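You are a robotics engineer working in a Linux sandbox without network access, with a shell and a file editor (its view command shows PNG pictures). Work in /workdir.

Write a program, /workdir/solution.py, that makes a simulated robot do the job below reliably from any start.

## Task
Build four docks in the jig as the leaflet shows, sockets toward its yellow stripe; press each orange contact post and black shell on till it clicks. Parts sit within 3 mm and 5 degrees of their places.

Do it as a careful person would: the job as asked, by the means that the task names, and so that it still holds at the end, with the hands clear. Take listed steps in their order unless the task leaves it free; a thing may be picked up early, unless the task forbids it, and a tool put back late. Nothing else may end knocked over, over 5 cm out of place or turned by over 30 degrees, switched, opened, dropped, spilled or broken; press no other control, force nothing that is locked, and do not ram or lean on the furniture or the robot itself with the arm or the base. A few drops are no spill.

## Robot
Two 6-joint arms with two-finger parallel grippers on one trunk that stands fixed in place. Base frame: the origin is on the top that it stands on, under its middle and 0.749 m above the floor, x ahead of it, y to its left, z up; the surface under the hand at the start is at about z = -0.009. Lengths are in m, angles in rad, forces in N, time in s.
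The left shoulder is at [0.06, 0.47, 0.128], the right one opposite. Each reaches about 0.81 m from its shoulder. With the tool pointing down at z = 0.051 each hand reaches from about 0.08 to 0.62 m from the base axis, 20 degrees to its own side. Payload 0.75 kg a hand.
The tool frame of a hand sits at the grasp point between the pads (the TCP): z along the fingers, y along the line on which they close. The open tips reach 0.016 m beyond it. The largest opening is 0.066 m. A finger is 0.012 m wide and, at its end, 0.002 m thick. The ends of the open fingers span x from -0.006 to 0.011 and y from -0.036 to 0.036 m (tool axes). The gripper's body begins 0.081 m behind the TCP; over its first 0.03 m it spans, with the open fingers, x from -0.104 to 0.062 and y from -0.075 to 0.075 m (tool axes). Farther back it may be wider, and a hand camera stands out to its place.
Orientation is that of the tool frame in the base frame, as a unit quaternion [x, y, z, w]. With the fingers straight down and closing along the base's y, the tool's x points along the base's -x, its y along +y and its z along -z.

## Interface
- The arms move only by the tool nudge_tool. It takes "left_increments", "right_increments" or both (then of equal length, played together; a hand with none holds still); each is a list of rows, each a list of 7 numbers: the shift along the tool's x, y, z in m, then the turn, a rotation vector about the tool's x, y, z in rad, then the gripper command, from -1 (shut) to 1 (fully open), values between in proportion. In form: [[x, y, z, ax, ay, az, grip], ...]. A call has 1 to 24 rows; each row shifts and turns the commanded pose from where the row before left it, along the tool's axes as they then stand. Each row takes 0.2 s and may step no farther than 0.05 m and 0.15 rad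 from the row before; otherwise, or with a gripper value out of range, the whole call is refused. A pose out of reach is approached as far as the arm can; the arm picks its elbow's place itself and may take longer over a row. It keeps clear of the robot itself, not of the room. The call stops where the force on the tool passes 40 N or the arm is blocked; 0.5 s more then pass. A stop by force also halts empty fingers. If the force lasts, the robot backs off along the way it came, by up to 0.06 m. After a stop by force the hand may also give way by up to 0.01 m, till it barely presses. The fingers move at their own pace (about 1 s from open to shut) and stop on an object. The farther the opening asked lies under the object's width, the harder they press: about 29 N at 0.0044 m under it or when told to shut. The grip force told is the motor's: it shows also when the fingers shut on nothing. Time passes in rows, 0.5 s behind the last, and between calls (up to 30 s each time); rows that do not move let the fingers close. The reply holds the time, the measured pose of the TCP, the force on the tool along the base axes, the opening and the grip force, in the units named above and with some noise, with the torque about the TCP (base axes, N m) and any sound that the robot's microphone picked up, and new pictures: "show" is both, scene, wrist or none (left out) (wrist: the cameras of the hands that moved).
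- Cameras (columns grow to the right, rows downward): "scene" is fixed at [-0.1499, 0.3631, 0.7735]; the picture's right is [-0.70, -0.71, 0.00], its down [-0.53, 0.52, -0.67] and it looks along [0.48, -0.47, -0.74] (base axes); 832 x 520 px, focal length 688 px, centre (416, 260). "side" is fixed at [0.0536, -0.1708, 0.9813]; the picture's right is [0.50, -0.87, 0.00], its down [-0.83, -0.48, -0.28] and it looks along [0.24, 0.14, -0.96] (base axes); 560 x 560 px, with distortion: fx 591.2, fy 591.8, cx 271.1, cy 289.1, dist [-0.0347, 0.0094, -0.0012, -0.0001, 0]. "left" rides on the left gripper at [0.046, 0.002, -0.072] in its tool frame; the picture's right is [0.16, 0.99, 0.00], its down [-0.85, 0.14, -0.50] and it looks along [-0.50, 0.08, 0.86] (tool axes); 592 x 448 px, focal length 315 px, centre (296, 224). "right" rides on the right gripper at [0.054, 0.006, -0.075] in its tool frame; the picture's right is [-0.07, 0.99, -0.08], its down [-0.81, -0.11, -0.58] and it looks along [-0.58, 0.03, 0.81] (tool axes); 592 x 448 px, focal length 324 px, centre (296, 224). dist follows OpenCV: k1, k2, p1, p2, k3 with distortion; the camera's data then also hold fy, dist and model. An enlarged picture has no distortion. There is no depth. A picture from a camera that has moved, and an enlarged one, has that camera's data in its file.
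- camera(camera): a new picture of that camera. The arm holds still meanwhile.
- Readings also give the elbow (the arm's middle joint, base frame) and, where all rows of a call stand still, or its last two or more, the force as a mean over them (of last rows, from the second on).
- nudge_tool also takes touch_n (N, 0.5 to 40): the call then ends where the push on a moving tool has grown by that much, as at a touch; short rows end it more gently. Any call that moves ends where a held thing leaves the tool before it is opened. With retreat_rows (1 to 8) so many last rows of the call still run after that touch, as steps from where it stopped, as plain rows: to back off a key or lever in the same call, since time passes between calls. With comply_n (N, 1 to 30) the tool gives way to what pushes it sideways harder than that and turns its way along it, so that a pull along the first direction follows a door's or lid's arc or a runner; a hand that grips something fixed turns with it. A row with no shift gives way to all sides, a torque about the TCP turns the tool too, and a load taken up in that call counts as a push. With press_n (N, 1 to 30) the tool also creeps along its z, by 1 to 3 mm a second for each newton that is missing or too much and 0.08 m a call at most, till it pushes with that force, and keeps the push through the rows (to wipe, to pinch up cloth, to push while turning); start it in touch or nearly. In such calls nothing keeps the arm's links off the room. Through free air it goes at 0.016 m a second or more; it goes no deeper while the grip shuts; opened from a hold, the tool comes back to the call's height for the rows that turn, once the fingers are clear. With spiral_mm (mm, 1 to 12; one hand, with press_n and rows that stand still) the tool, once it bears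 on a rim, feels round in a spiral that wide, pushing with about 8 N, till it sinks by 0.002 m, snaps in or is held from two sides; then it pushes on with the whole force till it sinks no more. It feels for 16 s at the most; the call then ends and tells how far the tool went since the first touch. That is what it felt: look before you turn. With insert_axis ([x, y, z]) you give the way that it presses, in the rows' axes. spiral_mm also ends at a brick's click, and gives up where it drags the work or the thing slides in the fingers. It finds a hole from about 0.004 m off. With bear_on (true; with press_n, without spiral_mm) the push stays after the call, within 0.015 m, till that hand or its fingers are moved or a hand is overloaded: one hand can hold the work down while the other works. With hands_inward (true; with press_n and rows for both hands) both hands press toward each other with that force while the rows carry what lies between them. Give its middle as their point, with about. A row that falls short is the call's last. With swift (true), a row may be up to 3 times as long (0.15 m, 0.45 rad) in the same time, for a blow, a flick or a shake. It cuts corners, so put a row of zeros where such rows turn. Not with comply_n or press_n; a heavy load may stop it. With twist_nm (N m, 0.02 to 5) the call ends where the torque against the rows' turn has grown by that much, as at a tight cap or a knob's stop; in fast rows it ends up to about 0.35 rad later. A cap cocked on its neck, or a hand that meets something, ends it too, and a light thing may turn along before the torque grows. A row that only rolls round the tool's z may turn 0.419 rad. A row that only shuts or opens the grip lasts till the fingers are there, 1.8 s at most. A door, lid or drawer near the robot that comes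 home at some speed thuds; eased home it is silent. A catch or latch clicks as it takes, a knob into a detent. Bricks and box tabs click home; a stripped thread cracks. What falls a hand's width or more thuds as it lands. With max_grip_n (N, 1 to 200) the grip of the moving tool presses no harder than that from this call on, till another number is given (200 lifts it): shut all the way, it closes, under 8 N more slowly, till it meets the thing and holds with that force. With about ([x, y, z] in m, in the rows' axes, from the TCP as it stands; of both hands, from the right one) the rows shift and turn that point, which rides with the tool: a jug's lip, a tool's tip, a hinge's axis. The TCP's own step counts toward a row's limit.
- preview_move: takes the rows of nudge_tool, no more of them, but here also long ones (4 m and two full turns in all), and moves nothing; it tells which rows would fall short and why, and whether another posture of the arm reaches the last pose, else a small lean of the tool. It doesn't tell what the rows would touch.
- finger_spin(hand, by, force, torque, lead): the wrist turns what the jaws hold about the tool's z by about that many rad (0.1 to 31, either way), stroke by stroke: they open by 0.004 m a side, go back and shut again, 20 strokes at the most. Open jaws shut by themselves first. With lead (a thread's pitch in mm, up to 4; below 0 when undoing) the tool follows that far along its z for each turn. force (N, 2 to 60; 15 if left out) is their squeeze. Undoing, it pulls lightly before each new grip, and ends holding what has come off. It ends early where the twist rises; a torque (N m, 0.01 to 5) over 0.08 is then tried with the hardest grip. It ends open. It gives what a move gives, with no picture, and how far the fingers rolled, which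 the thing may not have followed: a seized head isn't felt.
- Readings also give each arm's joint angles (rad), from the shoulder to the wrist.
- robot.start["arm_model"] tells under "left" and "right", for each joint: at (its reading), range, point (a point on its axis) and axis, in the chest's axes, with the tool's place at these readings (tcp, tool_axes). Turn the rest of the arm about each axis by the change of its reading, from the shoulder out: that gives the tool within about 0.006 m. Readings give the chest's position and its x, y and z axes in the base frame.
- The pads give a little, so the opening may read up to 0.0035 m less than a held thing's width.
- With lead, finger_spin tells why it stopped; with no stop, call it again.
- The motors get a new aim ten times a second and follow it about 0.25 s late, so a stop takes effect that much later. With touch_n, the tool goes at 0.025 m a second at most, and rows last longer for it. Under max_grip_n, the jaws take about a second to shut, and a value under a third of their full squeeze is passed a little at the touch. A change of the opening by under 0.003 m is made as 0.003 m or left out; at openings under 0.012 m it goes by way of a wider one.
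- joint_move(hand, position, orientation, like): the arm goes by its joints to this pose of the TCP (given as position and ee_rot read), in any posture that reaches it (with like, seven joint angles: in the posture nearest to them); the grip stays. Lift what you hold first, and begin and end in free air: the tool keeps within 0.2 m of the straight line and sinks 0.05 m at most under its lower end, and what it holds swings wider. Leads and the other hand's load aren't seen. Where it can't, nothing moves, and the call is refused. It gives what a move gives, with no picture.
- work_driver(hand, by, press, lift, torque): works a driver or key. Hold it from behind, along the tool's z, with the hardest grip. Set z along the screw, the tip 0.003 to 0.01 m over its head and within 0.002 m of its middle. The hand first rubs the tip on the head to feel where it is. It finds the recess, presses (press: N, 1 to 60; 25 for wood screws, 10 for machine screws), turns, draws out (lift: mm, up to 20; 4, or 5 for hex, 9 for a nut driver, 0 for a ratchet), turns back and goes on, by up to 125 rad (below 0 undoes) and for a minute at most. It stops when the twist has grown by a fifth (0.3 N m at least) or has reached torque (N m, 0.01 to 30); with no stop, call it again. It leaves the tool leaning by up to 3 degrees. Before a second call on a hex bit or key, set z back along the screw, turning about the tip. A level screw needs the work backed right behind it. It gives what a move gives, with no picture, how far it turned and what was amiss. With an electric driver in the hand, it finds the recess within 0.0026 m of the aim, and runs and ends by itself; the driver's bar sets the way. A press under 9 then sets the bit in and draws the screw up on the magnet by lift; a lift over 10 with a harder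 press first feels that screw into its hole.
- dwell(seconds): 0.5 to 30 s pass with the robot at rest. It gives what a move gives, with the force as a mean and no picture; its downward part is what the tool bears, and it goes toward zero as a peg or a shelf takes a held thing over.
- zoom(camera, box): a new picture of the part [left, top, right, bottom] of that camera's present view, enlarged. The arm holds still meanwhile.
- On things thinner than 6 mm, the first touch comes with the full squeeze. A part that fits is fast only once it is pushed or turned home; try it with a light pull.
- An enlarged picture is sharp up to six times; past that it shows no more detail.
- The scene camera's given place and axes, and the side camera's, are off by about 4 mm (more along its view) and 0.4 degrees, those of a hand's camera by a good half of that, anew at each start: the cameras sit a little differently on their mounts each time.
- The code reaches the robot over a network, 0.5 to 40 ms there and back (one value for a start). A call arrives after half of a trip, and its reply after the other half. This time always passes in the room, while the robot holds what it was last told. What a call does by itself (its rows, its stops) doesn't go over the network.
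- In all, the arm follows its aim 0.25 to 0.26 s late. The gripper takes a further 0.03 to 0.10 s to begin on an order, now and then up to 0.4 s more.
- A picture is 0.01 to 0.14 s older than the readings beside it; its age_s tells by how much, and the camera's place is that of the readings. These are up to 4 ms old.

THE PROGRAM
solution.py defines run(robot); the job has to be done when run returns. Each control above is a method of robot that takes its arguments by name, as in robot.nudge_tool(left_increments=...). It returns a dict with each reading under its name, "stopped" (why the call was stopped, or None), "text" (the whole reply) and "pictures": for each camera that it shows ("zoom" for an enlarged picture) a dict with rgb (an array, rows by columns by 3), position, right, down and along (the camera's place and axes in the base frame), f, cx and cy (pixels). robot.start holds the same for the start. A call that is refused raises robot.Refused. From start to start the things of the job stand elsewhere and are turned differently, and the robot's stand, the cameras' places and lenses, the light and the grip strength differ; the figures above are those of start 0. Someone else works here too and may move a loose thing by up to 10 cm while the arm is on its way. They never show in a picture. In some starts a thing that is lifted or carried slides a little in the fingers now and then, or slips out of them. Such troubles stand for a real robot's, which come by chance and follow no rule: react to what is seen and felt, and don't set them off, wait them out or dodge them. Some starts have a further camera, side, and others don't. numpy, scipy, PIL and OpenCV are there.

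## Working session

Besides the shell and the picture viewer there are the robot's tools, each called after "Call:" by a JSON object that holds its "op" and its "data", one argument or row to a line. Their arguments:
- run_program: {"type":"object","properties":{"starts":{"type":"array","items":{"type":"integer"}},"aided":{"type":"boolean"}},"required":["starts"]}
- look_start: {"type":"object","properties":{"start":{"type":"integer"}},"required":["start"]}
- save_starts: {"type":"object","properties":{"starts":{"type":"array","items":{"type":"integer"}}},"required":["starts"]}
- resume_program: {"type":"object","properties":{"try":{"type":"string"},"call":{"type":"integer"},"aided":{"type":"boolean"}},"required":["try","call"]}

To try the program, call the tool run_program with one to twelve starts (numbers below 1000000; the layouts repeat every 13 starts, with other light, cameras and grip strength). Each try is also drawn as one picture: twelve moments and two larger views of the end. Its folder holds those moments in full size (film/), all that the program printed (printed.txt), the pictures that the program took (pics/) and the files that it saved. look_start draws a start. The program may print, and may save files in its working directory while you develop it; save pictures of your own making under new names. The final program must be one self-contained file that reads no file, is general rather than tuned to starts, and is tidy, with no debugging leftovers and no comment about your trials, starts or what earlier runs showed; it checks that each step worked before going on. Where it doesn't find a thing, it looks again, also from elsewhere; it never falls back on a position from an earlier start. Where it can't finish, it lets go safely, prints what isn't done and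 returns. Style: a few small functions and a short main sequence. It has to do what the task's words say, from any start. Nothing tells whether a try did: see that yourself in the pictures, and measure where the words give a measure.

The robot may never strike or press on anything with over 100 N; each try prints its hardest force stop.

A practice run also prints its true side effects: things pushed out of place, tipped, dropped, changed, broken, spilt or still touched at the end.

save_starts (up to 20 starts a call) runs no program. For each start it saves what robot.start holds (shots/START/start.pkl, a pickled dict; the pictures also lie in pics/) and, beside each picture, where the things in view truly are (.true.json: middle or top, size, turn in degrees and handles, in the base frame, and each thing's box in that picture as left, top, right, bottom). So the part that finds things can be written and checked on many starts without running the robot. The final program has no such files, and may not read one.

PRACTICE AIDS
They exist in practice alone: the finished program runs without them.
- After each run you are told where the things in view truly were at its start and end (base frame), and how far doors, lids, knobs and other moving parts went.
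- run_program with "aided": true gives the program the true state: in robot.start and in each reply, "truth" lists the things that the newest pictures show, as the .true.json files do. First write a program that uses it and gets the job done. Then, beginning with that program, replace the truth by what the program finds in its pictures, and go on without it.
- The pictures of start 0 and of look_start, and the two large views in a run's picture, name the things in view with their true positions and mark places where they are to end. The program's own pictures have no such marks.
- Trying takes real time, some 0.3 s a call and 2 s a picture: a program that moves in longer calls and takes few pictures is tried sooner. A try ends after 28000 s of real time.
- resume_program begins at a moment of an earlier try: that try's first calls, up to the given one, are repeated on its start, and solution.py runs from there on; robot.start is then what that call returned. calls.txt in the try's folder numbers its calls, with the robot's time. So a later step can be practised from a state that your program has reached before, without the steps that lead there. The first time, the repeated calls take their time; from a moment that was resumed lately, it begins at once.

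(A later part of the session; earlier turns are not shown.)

```bash
cd /workdir; cat src/d_arm.py src/e_calib.py
```

```text
# ---------------------------------------------------------------- arms

TIPS = pose(np.diag([-1, 1, -1]), (4.48, 0, 15.24))   # the hand's frame in the robot's tool frame
JOINTS = [0, 1, 3, 4, 5, 6]                           # the readings that are real joints
STIFFNESS = np.array([43, 265, 200, 10, 37, 10])      # of each joint, in N m per rad
JOINT_SETS = sorted((np.flatnonzero(used) for used in itertools.product((0, 1), repeat=6) if any(used)),
                    key=lambda used: np.array([5, 4, 5, 1, 1, 1])[used].sum())   # the finest movers first


class Trouble(Exception):
    """A step did not go as planned."""


def angle_about(axis, start, end):
    return np.arctan2(np.linalg.det([axis, start, end]), start @ end - (start @ axis) * (end @ axis))


class Chain:
    """The links and joints of an arm as the robot describes them, in the base frame."""

    def __init__(self, model, chest):
        self.at, self.limits, points, axes = (np.array(model[key])[JOINTS] for key in ("at", "range", "point", "axis"))
        self.points, self.axes = (points + chest) * 1e3, unit(axes)
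        self.home = frame_from(model["tool_axes"], np.add(model["tcp"], chest)) @ TIPS

    def links(self, angles):
        frames = [np.eye(4)]
        for axis, point, change in zip(self.axes, self.points, angles - self.at):
            rot = cv2.Rodrigues(axis * change)[0]
            frames.append(frames[-1] @ pose(rot, point - rot @ point))
        return frames

    def hand(self, angles):
        return self.links(angles)[-1] @ self.home

    def levers(self, angles):
        """How fast each joint lifts the hand's weight, in m per rad."""
        frames = self.links(angles)
        weight = apply(frames[-1] @ self.home, (20, 0, 135))
        return np.array([np.linalg.det([(frame[:3, :3] @ axis)[:2], (weight - apply(frame, point))[:2]])
                         for frame, axis, point in zip(frames, self.axes, self.points)]) / 1e3

    def angles(self, hand):
        """The elbow-up joint angles for a pose of the hand, or None if it is too far."""
        def spun(joint, change):
            return cv2.Rodrigues(self.axes[joint] * change)[0]
        motion, axes = hand @ inv(self.home), self.axes
        upper, lower = self.points[2] - self.points[1], self.points[4] - self.points[2]
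        wrist = apply(motion, self.points[4]) - self.points[1]
        bend = (wrist @ wrist - upper @ upper - lower @ lower) / (2 * norm(upper) * norm(lower))
        if abs(bend) > 1:
            return None
        waist = angle_about(axes[0], upper + lower, wrist)
        elbow = np.arccos(bend) - angle_about(axes[2], upper, lower)
        shoulder = angle_about(axes[1], upper + spun(2, elbow) @ lower, spun(0, -waist) @ wrist)
        rest = (spun(0, waist) @ spun(1, shoulder) @ spun(2, elbow)).T @ motion[:3, :3]
        pitch = np.arccos(np.clip(axes[3] @ rest @ axes[5], -1, 1)) - self.at[4]
        roll = angle_about(axes[3], spun(4, pitch) @ axes[5], rest @ axes[5])
        twist = angle_about(axes[5], axes[4], (spun(3, roll) @ spun(4, pitch)).T @ rest @ axes[4])
        return (self.at + (waist, shoulder, elbow, roll, pitch, twist) + np.pi) % (2 * np.pi) - np.pi


class Arm:
    """An arm with its camera. Once it is calibrated, its poses are in the jig's frame."""

    def __init__(self, robot, name):
        self.robot, self.name, self.side = robot, name, 1 if name == "left" else -1
        self.chain = Chain(robot.start["arm_model"][name], (0, 0, robot.start["chest position"][2]))
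        self.lens = robot.start["pictures"][name]
        self.mount = inv(self.chain.home) @ frame_from([self.lens[key] for key in ("right", "down", "along")],
                                                       self.lens["position"])
        self.base, self.offsets, self.sag = np.eye(4), np.zeros(6), np.zeros(6)
        self.trim = np.eye(4)                                      # a correction that holds near the present pose
        self.grey = np.full(3, 90.0)                               # the tray's colour in this camera
        self.lag = np.array([0, 28, 0, 0, 0, 0]) / 1e3            # the middle of each joint's dead band
        self.friction = np.array([2.7, 20, 7.5, 3, 4.5, 3]) / 1e3  # and half its width
        self.opening, self.aim, self.clicked = 66.0, None, False
        self.read(robot.start)

    def ask(self, control, **details):
        try:
            return getattr(self.robot, control)(**details)
        except self.robot.Refused as refusal:
            raise Trouble(f"the robot refused: {refusal}") from refusal

    def read(self, reply):
        """Takes in the readings; the tool's position is read more finely than the joints."""
        self.reply, self.width = reply, reply[self.name + "_width"] * 1e3
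        angles = np.array(reply[self.name + "_joint angles"])[JOINTS]
        place, *nudged = ((self.chain.hand(angles + step) @ inv(TIPS))[:3, 3] for step in np.eye(7, 6, -1) / 1e3)
        rates, miss = nudged - place, np.array(reply[self.name + "_position"]) * 1e3 - place
        self.angles = angles + rates @ np.linalg.solve(rates.T @ rates + 0.02 * np.eye(3), miss) / 1e3
        self.clicked |= any(sound in str(reply.get("heard")) for sound in ("snap", "click"))

    @property
    def hand(self):
        return self.hand_at(self.angles)

    @property
    def holding(self):
        return self.opening == 0 and self.width > 4

    def bend(self, angles):
        return self.offsets + self.sag * self.chain.levers(angles)

    def hand_at(self, angles):
        return self.trim @ self.base @ self.chain.hand(angles + self.bend(angles))

    def angles_for(self, hand, margin=0.0):
        """The joint readings at which the hand truly has this pose, or None if it is out of reach."""
        angles = self.chain.angles(inv(self.trim @ self.base) @ hand)
        if angles is None:
            return None
        angles = angles - self.bend(angles - self.offsets)
        elbow = self.chain.points[1] + 300 * np.sin(angles[1]) * np.array([np.cos(angles[0]), -self.side * np.sin(angles[0]), 0])
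        room = np.r_[angles - self.chain.limits[:, 0] - 0.04, self.chain.limits[:, 1] - angles - 0.04,
                     angles[2] - 0.19, angles[4] - 0.34, (WALL - apply(self.base, elbow)[0]) / 150]
        return angles if room.min() > margin else None

    def reaches(self, *hands):
        return all(self.angles_for(hand, 0.08) is not None for hand in hands)

    def eased(self, hand, point=None):
        """The pose, leaning about its tips or another point as far as the arm's reach needs."""
        point = hand[:3, 3] if point is None else point
        across = unit(np.cross(point - apply(self.base, self.chain.points[1]), (0, 0, 1)))
        for lean in sorted(range(-40, 60, 4), key=abs):
            leaning = shift(*point) @ turn(*across * lean * DEG) @ shift(*-point) @ hand
            if self.reaches(leaning):
                return leaning
        raise Trouble(f"a place is out of the {self.name} arm's reach")

    def jump(self, hand):
        """Goes through free air to a pose in the base frame, which also makes the motors' aim known."""
        tool, aim = hand @ inv(TIPS), self.chain.angles(hand)
        self.read(self.ask("joint_move", hand=self.name, position=(tool[:3, 3] / 1e3).tolist(),
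                           orientation=Rotation.from_matrix(tool[:3, :3]).as_quat().tolist(), like=np.insert(aim, 2, 0).tolist()))
        self.aim = aim

    def play(self, aims, **details):
        """Gives the motors these aims, in rows that are short enough."""
        aims = [row for last, aim in zip([self.aim, *aims], aims)
                for row in np.linspace(last, aim, 2 + int(abs(aim - last) @ (13, 13, 11, 7, 7, 7)))[1:]]
        tools = [self.chain.hand(aim) @ inv(TIPS) for aim in (self.aim, *aims)]
        steps = [between(np.eye(4), inv(last) @ tool) for last, tool in zip(tools, tools[1:])]
        rows = [np.r_[step[:3] / 1e3, step[3:], self.opening / 33 - 1].tolist() for step in steps]
        for first in range(0, len(rows), 24):
            self.read(self.ask("nudge_tool", **{self.name + "_increments": rows[first:first + 24]}, **details))
            if self.reply["stopped"] or "out of reach" in self.reply["text"]:
                self.aim = self.angles
                raise Trouble(f"the {self.name} arm stopped: {self.reply['stopped'] or 'out of reach'}")
        self.aim = aims[-1]

    def grip(self, opening, force=200):
        self.opening = opening
        self.play([self.aim] * 4, max_grip_n=force)

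    def aim_for(self, angles, ways):
        """The aim that brings the joints to these angles when they come moving these ways."""
        droop = np.array([0, 0.075, 0, 0, 0, 0]) * self.chain.levers(angles)
        return angles + self.lag + droop + ways * self.friction

    def follow(self, path, learn=True):
        """Leads the joints along a path against their friction, and learns from where they end."""
        start, steps = self.angles, np.diff([self.angles, *path], axis=0)
        ways = np.clip(steps / 1e-4, -1, 1)
        aims = [self.aim_for(start, 0.7 * ways[0]), *map(self.aim_for, path, ways)]
        self.play([*aims[len(path) == 1:], aims[-1]])
        if learn:
            miss = np.clip(path[-1] - self.angles, -0.008, 0.008) * abs(ways[-1])
            stuck = (abs(self.angles - start) < 7e-4) & (miss * ways[-1] > 0)
            miss += 2e-3 * ways[-1] * stuck
            self.lag += 0.3 * miss
            self.friction += 0.06 * miss * ways[-1]

    def trace(self, way, goal, pace, learn=True):
        """Leads the tips along a way to a pose, at pace mm a row and slower at both ends."""
        start, end = self.angles, self.angles_for(goal)
        if end is None:
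            raise Trouble(f"a pose is out of the {self.name} arm's reach")
        gone = lengths(way)
        shares = (1 - np.cos(np.linspace(0, np.pi, int(1.6 * max(gone[-1] / pace, abs(end - start).sum() / 0.1)) + 3)[1:-1])) / 2
        path = []
        for share, place in zip(shares, along(way, gone, shares * gone[-1])):
            hand = pose(self.hand_at(start + share * (end - start))[:3, :3], place)
            angles = self.angles_for(hand, -0.03)
            path.append(self.angles_for(self.eased(hand)) if angles is None else angles)
        self.follow([*path, end], learn)

    def go(self, goal, pace=30.0, learn=True):
        self.trace(np.array([self.hand[:3, 3], goal[:3, 3]]), goal, pace, learn)

    def lift(self, height):
        self.go(self.eased(shift(z=height - self.hand[2, 3]) @ self.hand), pace=4)

    def rates(self, point):
        """How each joint moves a frame that rides with the hand."""
        return np.transpose([between(self.hand @ point, self.hand_at(self.angles + step) @ point) * 1e3
                             for step in np.eye(6) / 1e3])

    def settle(self, goal, slack, point=np.eye(4)):
        """Nudges as few and as fine joints as will do, till a frame in the hand is within slack of its goal."""
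        misses = []
        for leeway in np.linspace(1, 1.6, 14):
            miss = between(self.hand @ point, goal @ point) / slack
            misses.append(miss)
            if abs(miss).max() < leeway or (len(misses) > 4 and np.max(misses[-5:], 0)[2] < -1):
                break
            rates, step = self.rates(point) / np.array(slack)[:, None], np.zeros(6)
            for joints in JOINT_SETS:
                change = np.linalg.lstsq(rates[:, joints], miss)[0]
                if abs(rates[:, joints] @ change - miss).max() < 0.8:
                    break
            step[joints] = change
            self.follow([self.angles + step * min(1, 0.04 / abs(step).max())])

    def push(self, force):
        """Bears straight down with about so many N from where the hand is; 0 lets the arm go slack."""
        levers = -self.rates(np.eye(4))[2] / 1e3
        aim = self.aim_for(self.angles, np.clip(force * levers, -1, 1)) + force * levers / STIFFNESS
        self.play([*np.linspace(self.aim, aim, 4)[1:], aim])

    def view_of(self, picture):
        return View(picture, self.hand @ self.mount, [(finger_shape(self.width + 2.5), self.hand)])

    def look(self, points=None, margin=0.0):
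        """A new picture, enlarged on these points and so many mm around them."""
        if points is None:
            return self.view_of(self.ask("camera", camera=self.name)["pictures"][self.name])
        whole = self.view_of(self.lens)
        pixels, rim = whole.pixels(points), margin * whole.per_mm(np.mean(points, 0))
        low, high = np.clip([pixels.min(0) - rim, pixels.max(0) + rim], 0, whole.size)
        half = whole.size * max(1 / 6, *((high - low) / whole.size)) / 2
        middle = np.clip((low + high) / 2, half, whole.size - half)
        frame = np.r_[middle - half, middle + half].round().astype(int).tolist()
        return self.view_of(self.ask("zoom", camera=self.name, box=frame)["pictures"]["zoom"])

    def facing(self, target, distance, yaw=0.0, tilt=(0.0, 0.0)):
        """The pose that has a place in the clear part of the picture."""
        sight = apply(self.mount, distance * np.array([0, -np.sin(23 * DEG), np.cos(23 * DEG)]))
        return self.eased(shift(*target) @ turn(*tilt) @ turn(z=np.pi / 2 + yaw) @ shift(*-sight), np.array(target))

    def rest(self):
        """The pose, in the base frame, in which the hand is out of the way."""
        return shift(260, self.side * 430, 190)


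# ---------------------------------------------------------------- calibration

JIG_VIEWS = [(260, 0, 0, 0), (220, 0, 18, 0), (240, 30, -10, 18), (180, 0, -15, 0), (240, -30, 8, 0),
             (320, 0, 5, 25), (170, 25, 10, 25), (190, -15, 0, -12)]   # distance, then yaw and two tilts in degrees


def jig_by_stripe(view):
    """A first guess of the jig's pose from its long yellow stripe, if the whole of it shows."""
    places = level_grid((50, -350), (520, 350), 5)
    rgb, seen = view.colours(places), view.shows(places)
    yellow = cv2.morphologyEx(np.uint8(coloured(rgb / 90, "yellow") & (rgb[..., 1] > 1.6 * rgb[..., 2]) & seen),
                              cv2.MORPH_CLOSE, np.ones((3, 3)))
    inside = cv2.erode(np.uint8(seen), np.ones((5, 5))) > 0
    count, labels = cv2.connectedComponents(yellow)
    for label in range(1, count):
        points = places[labels == label]
        middle, spread = points.mean(0), points - points.mean(0)
        if len(points) > 1200 and inside[labels == label].all() and 220 < np.ptp(points[:, 1]) < 360:
            slope = spread[:, 0] @ spread[:, 1] / (spread[:, 1] @ spread[:, 1])
            return shift(*middle) @ turn(z=-np.pi / 2 - np.arctan(slope)) @ shift(y=-44.6)
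    return None


def find_jig(arm):
    """Sweeps the camera over the table till it sees the jig; gives the jig's pose in the camera's frame."""
    jig = jig_shape(1.0)
    for ahead, yaw in itertools.product((230, 160, 300), (0, 15 * DEG, -15 * DEG)):
        arm.go(shift(ahead, arm.side * 110, 270) @ turn(x=-arm.side * 12 * DEG) @ turn(z=yaw))
        view = arm.look()
        guess = jig_by_stripe(view)
        if guess is not None:
            stripe = guess @ shift(y=44.6)
            guesses = [shift(*(stripe - view.camera)[:3, 3] * farther) @ stripe @ turn(x, y) @ shift(y=-44.6)
                       for farther in np.arange(-0.12, 0.13, 0.02) for x in (-0.07, 0, 0.07) for y in (-0.07, 0, 0.07)]
            found, score = best_of(view.fit(jig, start, 6, (20, 20, 20, 0.2, 0.2, 0.2)) for start in view.search(jig, guesses, 15)[:3])
            if score > 0.5:
                return inv(view.camera) @ found
    raise Trouble("the jig was not found")


def solve_arms(sightings):
    """Fits the kit's scale, and each arm's place and joint errors, to its sightings of the jig."""
    def misses(values):
        out = [[(values[0] - 1) / 0.04]]
        for (arm, seen), own in zip(sightings.items(), values[1:].reshape(-1, 15)):
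            arm.base, arm.offsets, arm.sag = turn(z=own[3]) @ shift(*own[:3] * 100), np.r_[0, own[4:9]], own[9:]
            out += [own[4:9] / 0.05, own[9:] / 0.03]
            for angles, jig in seen:
                out.append(between(np.eye(4), arm.hand_at(angles) @ arm.mount @ pose(jig[:3, :3], jig[:3, 3] * values[0]))
                           / (0.4, 0.4, 0.4, 0.005, 0.002, 0.002))
        return np.concatenate(out)
    first = np.r_[1, np.tile(np.r_[-2.5, 0, 0, np.pi / 2, np.zeros(11)], len(sightings))]
    best = least_squares(misses, least_squares(misses, first, ftol=1e-3).x, loss="soft_l1", ftol=1e-4).x
    misses(best)
    return best[0]


def sight_jig(arm):
    """Looks at the jig, and at the fingers, from many sides; gives the joint angles and the jig's pose each time."""
    jig, given, mounts = find_jig(arm), arm.mount, []
    seen = [(arm.angles, jig)]
    for distance, yaw, pitch, roll in JIG_VIEWS:
        scale = solve_arms({arm: seen})
        arm.go(arm.facing((-arm.side * 40, 0, 0), distance, arm.side * yaw * DEG, (pitch * DEG, -arm.side * roll * DEG)))
        view = arm.look()
        jig, score = view.find(jig_shape(scale), [turn(z=by * DEG) for by in (0, -1, 1, -2, 2)], 20, (10, 10, 10, 0.1, 0.1, 0.1), tries=1)
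        jig, score = view.fit(jig_shape(scale), jig, 4, (10, 10, 10, 0.1, 0.1, 0.1))
        if score > 0.5:
            jig = inv(view.camera) @ jig
            seen.append((arm.angles, pose(jig[:3, :3], jig[:3, 3] / scale)))
        fingers, view.cover = finger_shape(arm.width), []
        guesses = [view.camera @ shift(z=farther) @ inv(given) for farther in (0, -3, 3, -6, 6)]
        hand, _ = view.find(fingers, guesses, 7, (3, 3, 3, 0.003, 0.003, 0.003))
        mounts.append(between(given, inv(hand) @ view.camera))
        arm.mount = moved(given, np.median(mounts, 0))
    arm.go(arm.base @ arm.rest())
    return seen


def calibrate(arms):
    """Ties both arms to the jig's frame; gives the scale of the kit."""
    for arm in arms:
        arm.jump(arm.rest())
    scale = solve_arms({arm: sight_jig(arm) for arm in arms})
    for arm in arms:
        arm.read(arm.reply)
    return scale
```

```bash
cd /workdir; cat src/f_bench.py src/g_plan.py
```

```text
# ---------------------------------------------------------------- the parts

@dataclass(eq=False)
class Grip:
    hand: np.ndarray   # in the part's frame
    width: float
    cost: float


@dataclass(eq=False)
class Kind:
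    name: str
    shape: Shape
    colour: str     # it is spotted by a patch of this colour,
    patch: tuple    # which has this place on it
    breadth: int    # and about this breadth
    lies: list      # the ways in which it may lie
    grips: list     # the ways in which it may be held
    seats: list     # its poses in a nest, which are all as good
    lead: float     # how far above its seat it begins to engage
    aim: float      # how well it must be lined up by then
    on: int = 0     # the part of the dock that it goes on
    clicks: bool = False


@dataclass(eq=False)
class Part:
    kind: Kind
    pose: np.ndarray

    @property
    def middle(self):
        return apply(self.pose, self.kind.shape.middle)

    @property
    def corners(self):
        return apply(self.pose, self.kind.shape.corners)


def yawed(tilt, step, span=360):
    return [turn(z=yaw * DEG) @ turn(*np.multiply(tilt, DEG)) for yaw in range(0, span, step)]


def kinds_of_parts(scale):
    """The five kinds of parts, in the leaflet's order."""
    def grips(width, y, z, lean, yaws=(90, 270), rolls=(0,), cost=0.0):
        return [Grip(shift(0, y * scale, z * scale + 4 * abs(np.sin(pitch))) @ turn(z=yaw * DEG) @ turn(x=roll * DEG) @ turn(y=pitch),
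                     width * scale, cost + 0.4 * abs(roll))
                for yaw in yaws for roll in rolls for pitch in np.arange(-lean, lean + 1, 8) * DEG]

    def lying(width, z, spin, closing, depth, cost):
        return [Grip(shift(z=z * scale) @ turn(z=(spin + face) * DEG) @ turn(x=90 * DEG) @ turn(z=(closing + yaw) * DEG) @ shift(z=-depth)
                     @ turn(y=pitch * DEG), width * scale, cost) for face in (0, 180) for yaw in (0, 180) for pitch in (0, -16, 16)]

    def seats(y, z, step=360):
        return [shift(0, y * scale, z * scale) @ spun for spun in yawed((), step)]

    lying_post = lying(13.2, 16, 0, 90, 1, 0) + lying(8.5, 16, 90, 90, 1, 0) + lying(31, 16, 0, 0, 1, 2) + lying(31, 16, 90, 0, 1, 2)
    return [Kind("plate", plate_shape(scale), "yellow", (2.9, 25.7, 2.5), 5, lies=yawed((), 6),
                 grips=grips(35.8, 0, 4, 24), seats=seats(0, 0), lead=2.4, aim=0.4),
            Kind("board", board_shape(scale), "green", (0, 4, 7), 25, lies=yawed((), 6),
                 grips=grips(15.1, -8.41, 4, 32), seats=seats(0, 5.3), lead=13.6, aim=0.7),
            Kind("ring", ring_shape(scale), "yellow", (0, 0, 5), 15, lies=[turn(), *yawed([22], 30), *yawed([90], 15, 180)],
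                 grips=grips(18.1, 0, 3, 48, range(0, 360, 30)), seats=seats(10.55, 6.7, 30), lead=12.2, aim=0.6),
            Kind("post", post_shape(scale), "orange", (0, 0, 16), 9, lies=yawed((), 10, 180) + yawed([90], 10) + yawed([0, 90], 10),
                 grips=grips(13.2, 0, 14, 48) + grips(8.5, 0, 15, 48, (0, 180), cost=3) + lying_post,
                 seats=seats(-8.41, 7.9, 180), lead=7.2, aim=0.35, on=1, clicks=True),
            Kind("shell", shell_shape(scale), "black", (0, 0, 18), 45, lies=yawed((), 6),
                 grips=grips(39, 0, 15, 32, rolls=(0, -10, 10)), seats=seats(0, 2.5), lead=7.0, aim=0.4, clicks=True)]


class Bench:
    """What is known of the work place, in the jig's frame."""

    def __init__(self, robot):
        self.arms = [Arm(robot, "left"), Arm(robot, "right")]
        self.scale = calibrate(self.arms)
        self.jig, self.kinds = jig_shape(self.scale), kinds_of_parts(self.scale)
        self.tray, self.leaflet, self.robot = tray_shape(self.scale), leaflet_shape(self.scale), robot_shape(self.arms)
        self.nests = [shift(x * self.scale) for x in NESTS]
        self.loose, self.docks, self.busy = [], [[] for _ in NESTS], None

    @property
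    def parts(self):
        return sum(self.docks, self.loose)

    @property
    def fixtures(self):
        return [(self.robot, self.arms[0].base), *((shape, np.eye(4)) for shape in (self.leaflet, self.tray, self.jig))]

    def floor(self, place):
        """The height of the jig, the tray or the table at a place."""
        x, y = np.divide(place[:2], self.scale)
        return self.scale * (0 if abs(x) < 145 and abs(y) < 49 else TRAY if abs(x) < 341 and -56 < y < 199 else TABLE)

    def around(self, place, reach, *but):
        return [(part.kind.shape, part.pose) for part in self.parts if part not in but and norm(part.middle - place) < reach]

    def skyline(self, way, reach):
        """The height of what stands within reach of each place on a way."""
        tops = np.full(len(way), 3.0)
        for part in self.parts:
            near = norm(way - part.middle[:2], axis=1) < reach + norm((part.corners - part.middle)[:, :2], axis=1).max()
            tops[near] = np.maximum(tops[near], part.corners[:, 2].max())
        return tops

    def route(self, start, end, radius):
        """Places 5 mm apart on a short way that carries a thing of this radius past tall things rather than over them."""
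        def burden(way):
            return (self.skyline(way, 0.6 * radius) + 8).sum() + 1e3 * (norm(way - self.arms[0].base[:2, 3], axis=1).min() < 160)
        detours = [bends for y in (-75, 75, 125) for bends in ([(end[0], y)], [(start[0], y), (end[0], y)])]
        ways = [np.array([start, *bends, end]) for bends in [[], *detours[:6 if radius else 0]]]
        return min((along(way, lengths(way), np.linspace(0, lengths(way)[-1], 2 + int(lengths(way)[-1] / 5))) for way in ways), key=burden)

    def travel(self, arm, goal, hanging=0.0, radius=0.0):
        """Brings a hand, and what hangs from it, to a pose, once the other hand has made room."""
        if self.busy not in (None, arm):
            self.park()
        self.busy, arm.trim = arm, np.eye(4)
        start, end, lean = arm.hand[:3, 3], goal[:3, 3], max(tilt_of(arm.hand), tilt_of(goal))
        way = self.route(start[:2], end[:2], radius)
        clear = self.skyline(way, max(radius, 20 + max(arm.width, arm.opening) / 2) + 8 + 170 * lean ** 2) + hanging + 14
        heights = np.maximum((clear - 0.7 * abs(lengths(way)[:, None] - lengths(way))).max(1), np.linspace(start[2], end[2], len(way)))
        if heights[0] > start[2] + 3:
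            arm.go(arm.eased(shift(z=heights[0] - start[2]) @ arm.hand), pace=12)
        above = arm.eased(shift(z=heights[-1] - end[2]) @ goal) if heights[-1] > end[2] + 3 else goal
        arm.trace(np.c_[way, heights], above, pace=18)
        if above is not goal:
            arm.go(goal, pace=12)

    def park(self):
        if self.busy:
            self.travel(self.busy, self.busy.base @ self.busy.rest())
            self.busy.jump(self.busy.rest())
            self.busy = None


# ---------------------------------------------------------------- finding the parts

def next_patch(bench, places, mask, eye, kind, tried):
    """The likeliest place in a mask of its colour for one more part of this kind, or None."""
    low, mask = places[0, 0], np.uint8(mask)
    feet = [np.minimum(apply(bench.arms[0].base, piece.reshape(-1, 3)), (1e3, 1e3, 0.6 * eye[2])) for piece in bench.robot.pieces]
    known = [part.corners for part in bench.parts if part.kind.colour == kind.colour and part.kind.breadth >= kind.breadth]
    for corners in (outline(145, 6, 0, y=44.6) * bench.scale, *feet, *known):
        blot(mask, (eye + (corners - eye) * (low[2] - eye[2]) / (corners[:, 2:] - eye[2]) - low)[:, :2], 2)
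    _, labels, stats, _ = cv2.connectedComponentsWithStats(mask)
    mask[stats[labels, cv2.CC_STAT_AREA] > 1200 + 8 * kind.breadth ** 2] = 0
    share = cv2.GaussianBlur(cv2.blur(np.float32(mask), (kind.breadth,) * 2), (0, 0), kind.breadth / 5)
    share = np.pad(share[40:-40, 40:-40], 40) * (places[..., 1] < 215 * bench.scale)
    for place in tried:
        cv2.circle(share, np.int32(place - low)[:2].tolist(), max(12, kind.breadth // 2), 0, -1)
    return places[np.unravel_index(share.argmax(), share.shape)] if share.max() > 0.45 else None


def grounded(bench, shape, frame, eye):
    """A pose seen from the eye, laid flat if it nearly is, and brought nearer if it lies under the floor."""
    middle = apply(frame, shape.middle)
    if norm(between(frame, flattened(frame))) * shape.radius < 2:
        frame = pose(flattened(frame)[:3, :3], middle) @ shift(*-shape.middle)
    corners = apply(frame, shape.corners)
    sunk = np.clip(min(map(bench.floor, corners)) - corners[:, 2].min(), 0, 12)
    return shift(*(eye - middle) * sunk / (eye - middle)[2]) @ frame


def identify(bench, arm, kind, place):
    """The part of this kind whose coloured patch shows at a place, or None."""
    shape, view = kind.shape, arm.look([place], kind.shape.radius + norm(kind.patch - kind.shape.middle) + 10)
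    guesses = []
    for lie in kind.lies:
        patch = apply(lie, kind.patch)
        height = bench.floor(place) + patch[2] - apply(lie, shape.corners)[:, 2].min()
        guesses.append(shift(*view.on_level(view.pixels(place), height) - patch) @ lie)
    details = 0.4 * shape.radius, (10, 10, 6, 0.2, 0.2, 0.2), bench.around(place, 90), 6
    found, score = view.find(shape, guesses, *details)
    if 0.4 < score < 0.88:
        patch = apply(found, kind.patch)
        tilts = [turn(*lean * DEG * spun[:3, 0]) for spun in yawed((), 45) for lean in (12, 25, 40)]
        guesses = [shift(*patch) @ tilt @ turn(z=yaw * DEG) @ shift(*-patch) @ found for tilt in [turn(), *tilts] for yaw in (0, -8, 8, 180)]
        found, score = best_of([(found, score), view.find(shape, guesses, *details)])
    return Part(kind, grounded(bench, shape, found, view.camera[:3, 3])) if score > 0.76 else None


def scan(bench, arm, target, distance, reach, yaw=0.0):
    """Looks anew at the loose parts within reach of a place."""
    target, arm.opening = np.r_[target[:2], TRAY], 66
    bench.travel(arm, arm.facing(target, distance, yaw))
    view, tray = arm.look(), level_grid((-320, 60), (320, 180), TRAY)
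    if view.shows(tray).mean() > 0.1:
        arm.grey = np.median(view.colours(tray)[view.shows(tray)], 0)
    bench.loose = [part for part in bench.loose
                   if abs(part.middle - target)[:2].max() > reach - part.kind.shape.radius or not view.shows(part.corners).all()]
    for kind in bench.kinds[::-1]:
        places, tried = level_grid(target - reach - 40, target + reach + 40, TRAY + kind.patch[2]), []
        mask = coloured(view.colours(places) / arm.grey, kind.colour) & view.shows(places)
        while len(tried) < 8 and (place := next_patch(bench, places, mask, view.camera[:3, 3], kind, tried)) is not None:
            tried.append(place)
            part = identify(bench, arm, kind, place)
            if part and view.shows(part.corners).mean() > 0.8:
                same = [other for other in bench.parts if other.kind is kind and norm(other.middle - part.middle) < 0.5 * kind.shape.radius + 2]
                bench.loose += [] if same else [part]


def survey(bench, kinds, yaws=(0, 50, -50)):
    """Looks over the bench, if need be from several sides, till all parts of these kinds are known."""
    likely, rest = [(80, 110), (255, 115), (255, 10)], [(200, -90), (70, -90), (75, 10), (390, 20), (380, 130), (170, 170), (0, 170)]
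    for yaw, places, arm in itertools.product(yaws, (likely, rest), bench.arms):
        for x, y in places:
            if all(sum(part.kind is kind for part in bench.parts) >= len(NESTS) for kind in kinds):
                return
            scan(bench, arm, np.array([-arm.side * x, y]) * bench.scale, 290, 135, arm.side * yaw * DEG)


# ---------------------------------------------------------------- planning

RELEASE = 6   # how far the fingers open to let a part go


@dataclass(eq=False)
class Move:
    cost: float
    arm: Arm
    part: Part
    grip: Grip
    goal: np.ndarray
    opening: float   # of the fingers as they come to take it


@functools.cache
def hand_shapes(opening):
    return finger_shape(opening), body_shape(opening)


def gap(one, one_at, other, other_at):
    """About how far apart two shapes are; 30 stands for any more."""
    gaps = [30.0]
    for solid, wires, relative in ((one, other, inv(one_at) @ other_at), (other, one, inv(other_at) @ one_at)):
        points = apply(relative, wires.points)
        near = ((points > solid.corners.min(0) - 20) & (points < solid.corners.max(0) + 20)).all(1)
        if near.any():
            gaps.append(solid.distance(points[near]).min())
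    return min(gaps)


def crowding(bench, part, opening, hand):
    """How near the hand comes to anything but the part, as a cost that is 10 when it touches; a blocked view costs too."""
    fingers, body = hand_shapes(round(opening))
    things = bench.fixtures + bench.around(hand[:3, 3], 90 + 200 * tilt_of(hand), part)
    lowest = min(apply(hand, body.corners), key=lambda corner: corner[2])
    gaps = [gap(fingers, hand, *thing) for thing in things] + [gap(body, hand, *thing) / 3 for thing in things]
    sight = apply(hand, np.r_[[(-49, 0, 88)], circle(8, 0)])
    hidden = sum(shape.hides(apply(inv(at), sight[0]), apply(inv(at), sight[1:]), 0).mean() for shape, at in things)
    return 10 * np.exp(-np.r_[gaps, (lowest[2] - bench.floor(lowest)) / 3] / 1.2).sum() + 30 * hidden ** 2


def roomiest(bench, part, width, hand):
    """The cost of the best opening around this width at a pose of the hand, and that opening."""
    best, shut = (np.inf, width), crowding(bench, part, width + 1, hand)
    for spare, cost in ((14, 0), (9, 0.4), (5, 1.8)):
        if cost + shut < best[0]:
            best = min(best, (cost + max(shut, crowding(bench, part, width + spare, hand)), width + spare))
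    return best


def strain(arm, hand):
    """How awkward a pose is for an arm, as a cost."""
    if not arm.reaches(hand, shift(z=32) @ hand, hand @ shift(z=22)):
        return np.inf
    angles = arm.angles_for(hand)
    return 3 * tilt_of(hand) + 0.3 * (1 - hand[1, 0]) + 5 * np.exp((0.27 - angles[2]) / 0.4) + 0.5 * abs(angles[3])


class Planner:
    """Finds how a part can be brought to a nest, if need be by setting it down on the way."""

    def __init__(self, bench, part, nest):
        self.bench, self.part, self.nest, self.known = bench, part, nest, {}
        self.set_goals([(bench.nests[nest] @ seat, 0.0) for seat in part.kind.seats], 25 * DEG)

    def recall(self, function, *details):
        """The function's value, worked out once for each pose, which is the last of its details."""
        key = (function, *details[:-1], (details[-1].round(2) + 0.0).tobytes())
            self.known[key] = function(*details)

    def holds(self, at, lean):
        """The ways to hold the part at a pose, with a first part of their cost."""
        ground = apply(at, self.part.kind.shape.corners)[:, 2].min()
        for grip in self.part.kind.grips:
            hand = at @ grip.hand
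            if hand[2, 2] > np.cos(lean):
                scrape = ground - apply(hand, outline(5, grip.width / 2 + 6, 0))[:, 2].min()
                for arm in self.bench.arms:
                    cost = grip.cost + np.exp(min(scrape / 0.6, 9)) + self.recall(strain, arm, hand)
                    if cost < 30:
                        yield cost, arm, grip

    def set_goals(self, goals, lean):
        """Takes the poses to aim for, each with the cost that is still to come from there."""
        self.ends = {}
        for goal, onward in goals:
            for cost, arm, grip in self.holds(goal, lean):
                self.ends.setdefault((arm, grip), []).append((onward + cost, goal))

    def move_from(self, start, limit):
        """The cheapest move from a pose to any of the goals, or None."""
        options = [(first + second + norm((goal - start)[:2, 3]) / 300, arm, grip, goal)
                   for first, arm, grip in self.holds(start, 52 * DEG) for second, goal in self.ends.get((arm, grip), ())]
        best = None
        for cost, arm, grip, goal in sorted(options, key=lambda option: option[0]):
            if cost > limit:
                break
            taking, opening = self.recall(roomiest, self.bench, self.part, grip.width, start @ grip.hand)
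            if cost + taking < limit:
                cost += taking + self.recall(crowding, self.bench, self.part, grip.width + RELEASE, goal @ grip.hand)
                if cost < limit:
                    limit, best = cost, Move(cost, arm, self.part, grip, goal, opening)
        return best

    def free_spots(self):
        """Level places with room for the part, the most central first."""
        bench, shape = self.bench, self.part.kind.shape
        room = Shape([[circle(shape.radius - 2, z) for z in (3, 40)]], step=3)
        places = [(x, 0) for nest, x in enumerate(NESTS) if nest != self.nest]
        places += [(side * x, y) for side in (1, -1) for x, y in ((190, 0), (255, 20), (205, 110), (60, -100), (150, -100), (65, 113))]
        spots = [shift(*place, bench.floor(place)) for place in np.multiply(places, bench.scale)]
        return sorted((spot for spot in spots if all(gap(room, spot, *thing) > 0.5 for thing in bench.fixtures)
                       and all(gap(room, spot, *thing) > 8 for thing in bench.around(spot[:3, 3], 100, self.part))
                       and norm((spot - bench.arms[0].base)[:2, 3]) > 165),
                      key=lambda spot: abs((inv(bench.arms[0].base) @ spot)[1, 3]))

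    def add_stop(self, lie):
        """Makes the goals poses on free spots, lying so, from which the present goals can be reached."""
        shape = self.part.kind.shape
        lie = shift(*-np.r_[apply(lie, shape.middle)[:2], apply(lie, shape.corners)[:, 2].min()]) @ lie
        stops = [spot @ spun @ lie for spot in self.free_spots()[:6] for spun in yawed((), 45 if tilt_of(self.part.pose) > 0.7 else 180)]
        self.set_goals([(stop, move.cost + 3) for stop in stops if (move := self.move_from(stop, 25))], 52 * DEG)


def plan(bench, parts, nest):
    """The next move that brings one of these parts toward a nest."""
    planners, best = [Planner(bench, part, nest) for part in parts], None
    for stops in range(3):
        for planner in planners:
            if stops:
                planner.add_stop(np.eye(4) if stops == 1 else flattened(planner.part.pose))
            best = planner.move_from(planner.part.pose, best.cost if best else 35 + 8 * stops) or best
        if best and best.cost < 10 + 7 * stops:
            break
    if not best:
        raise Trouble(f"no {parts[0].kind.name} can be brought to nest {nest + 1}")
    return best
```

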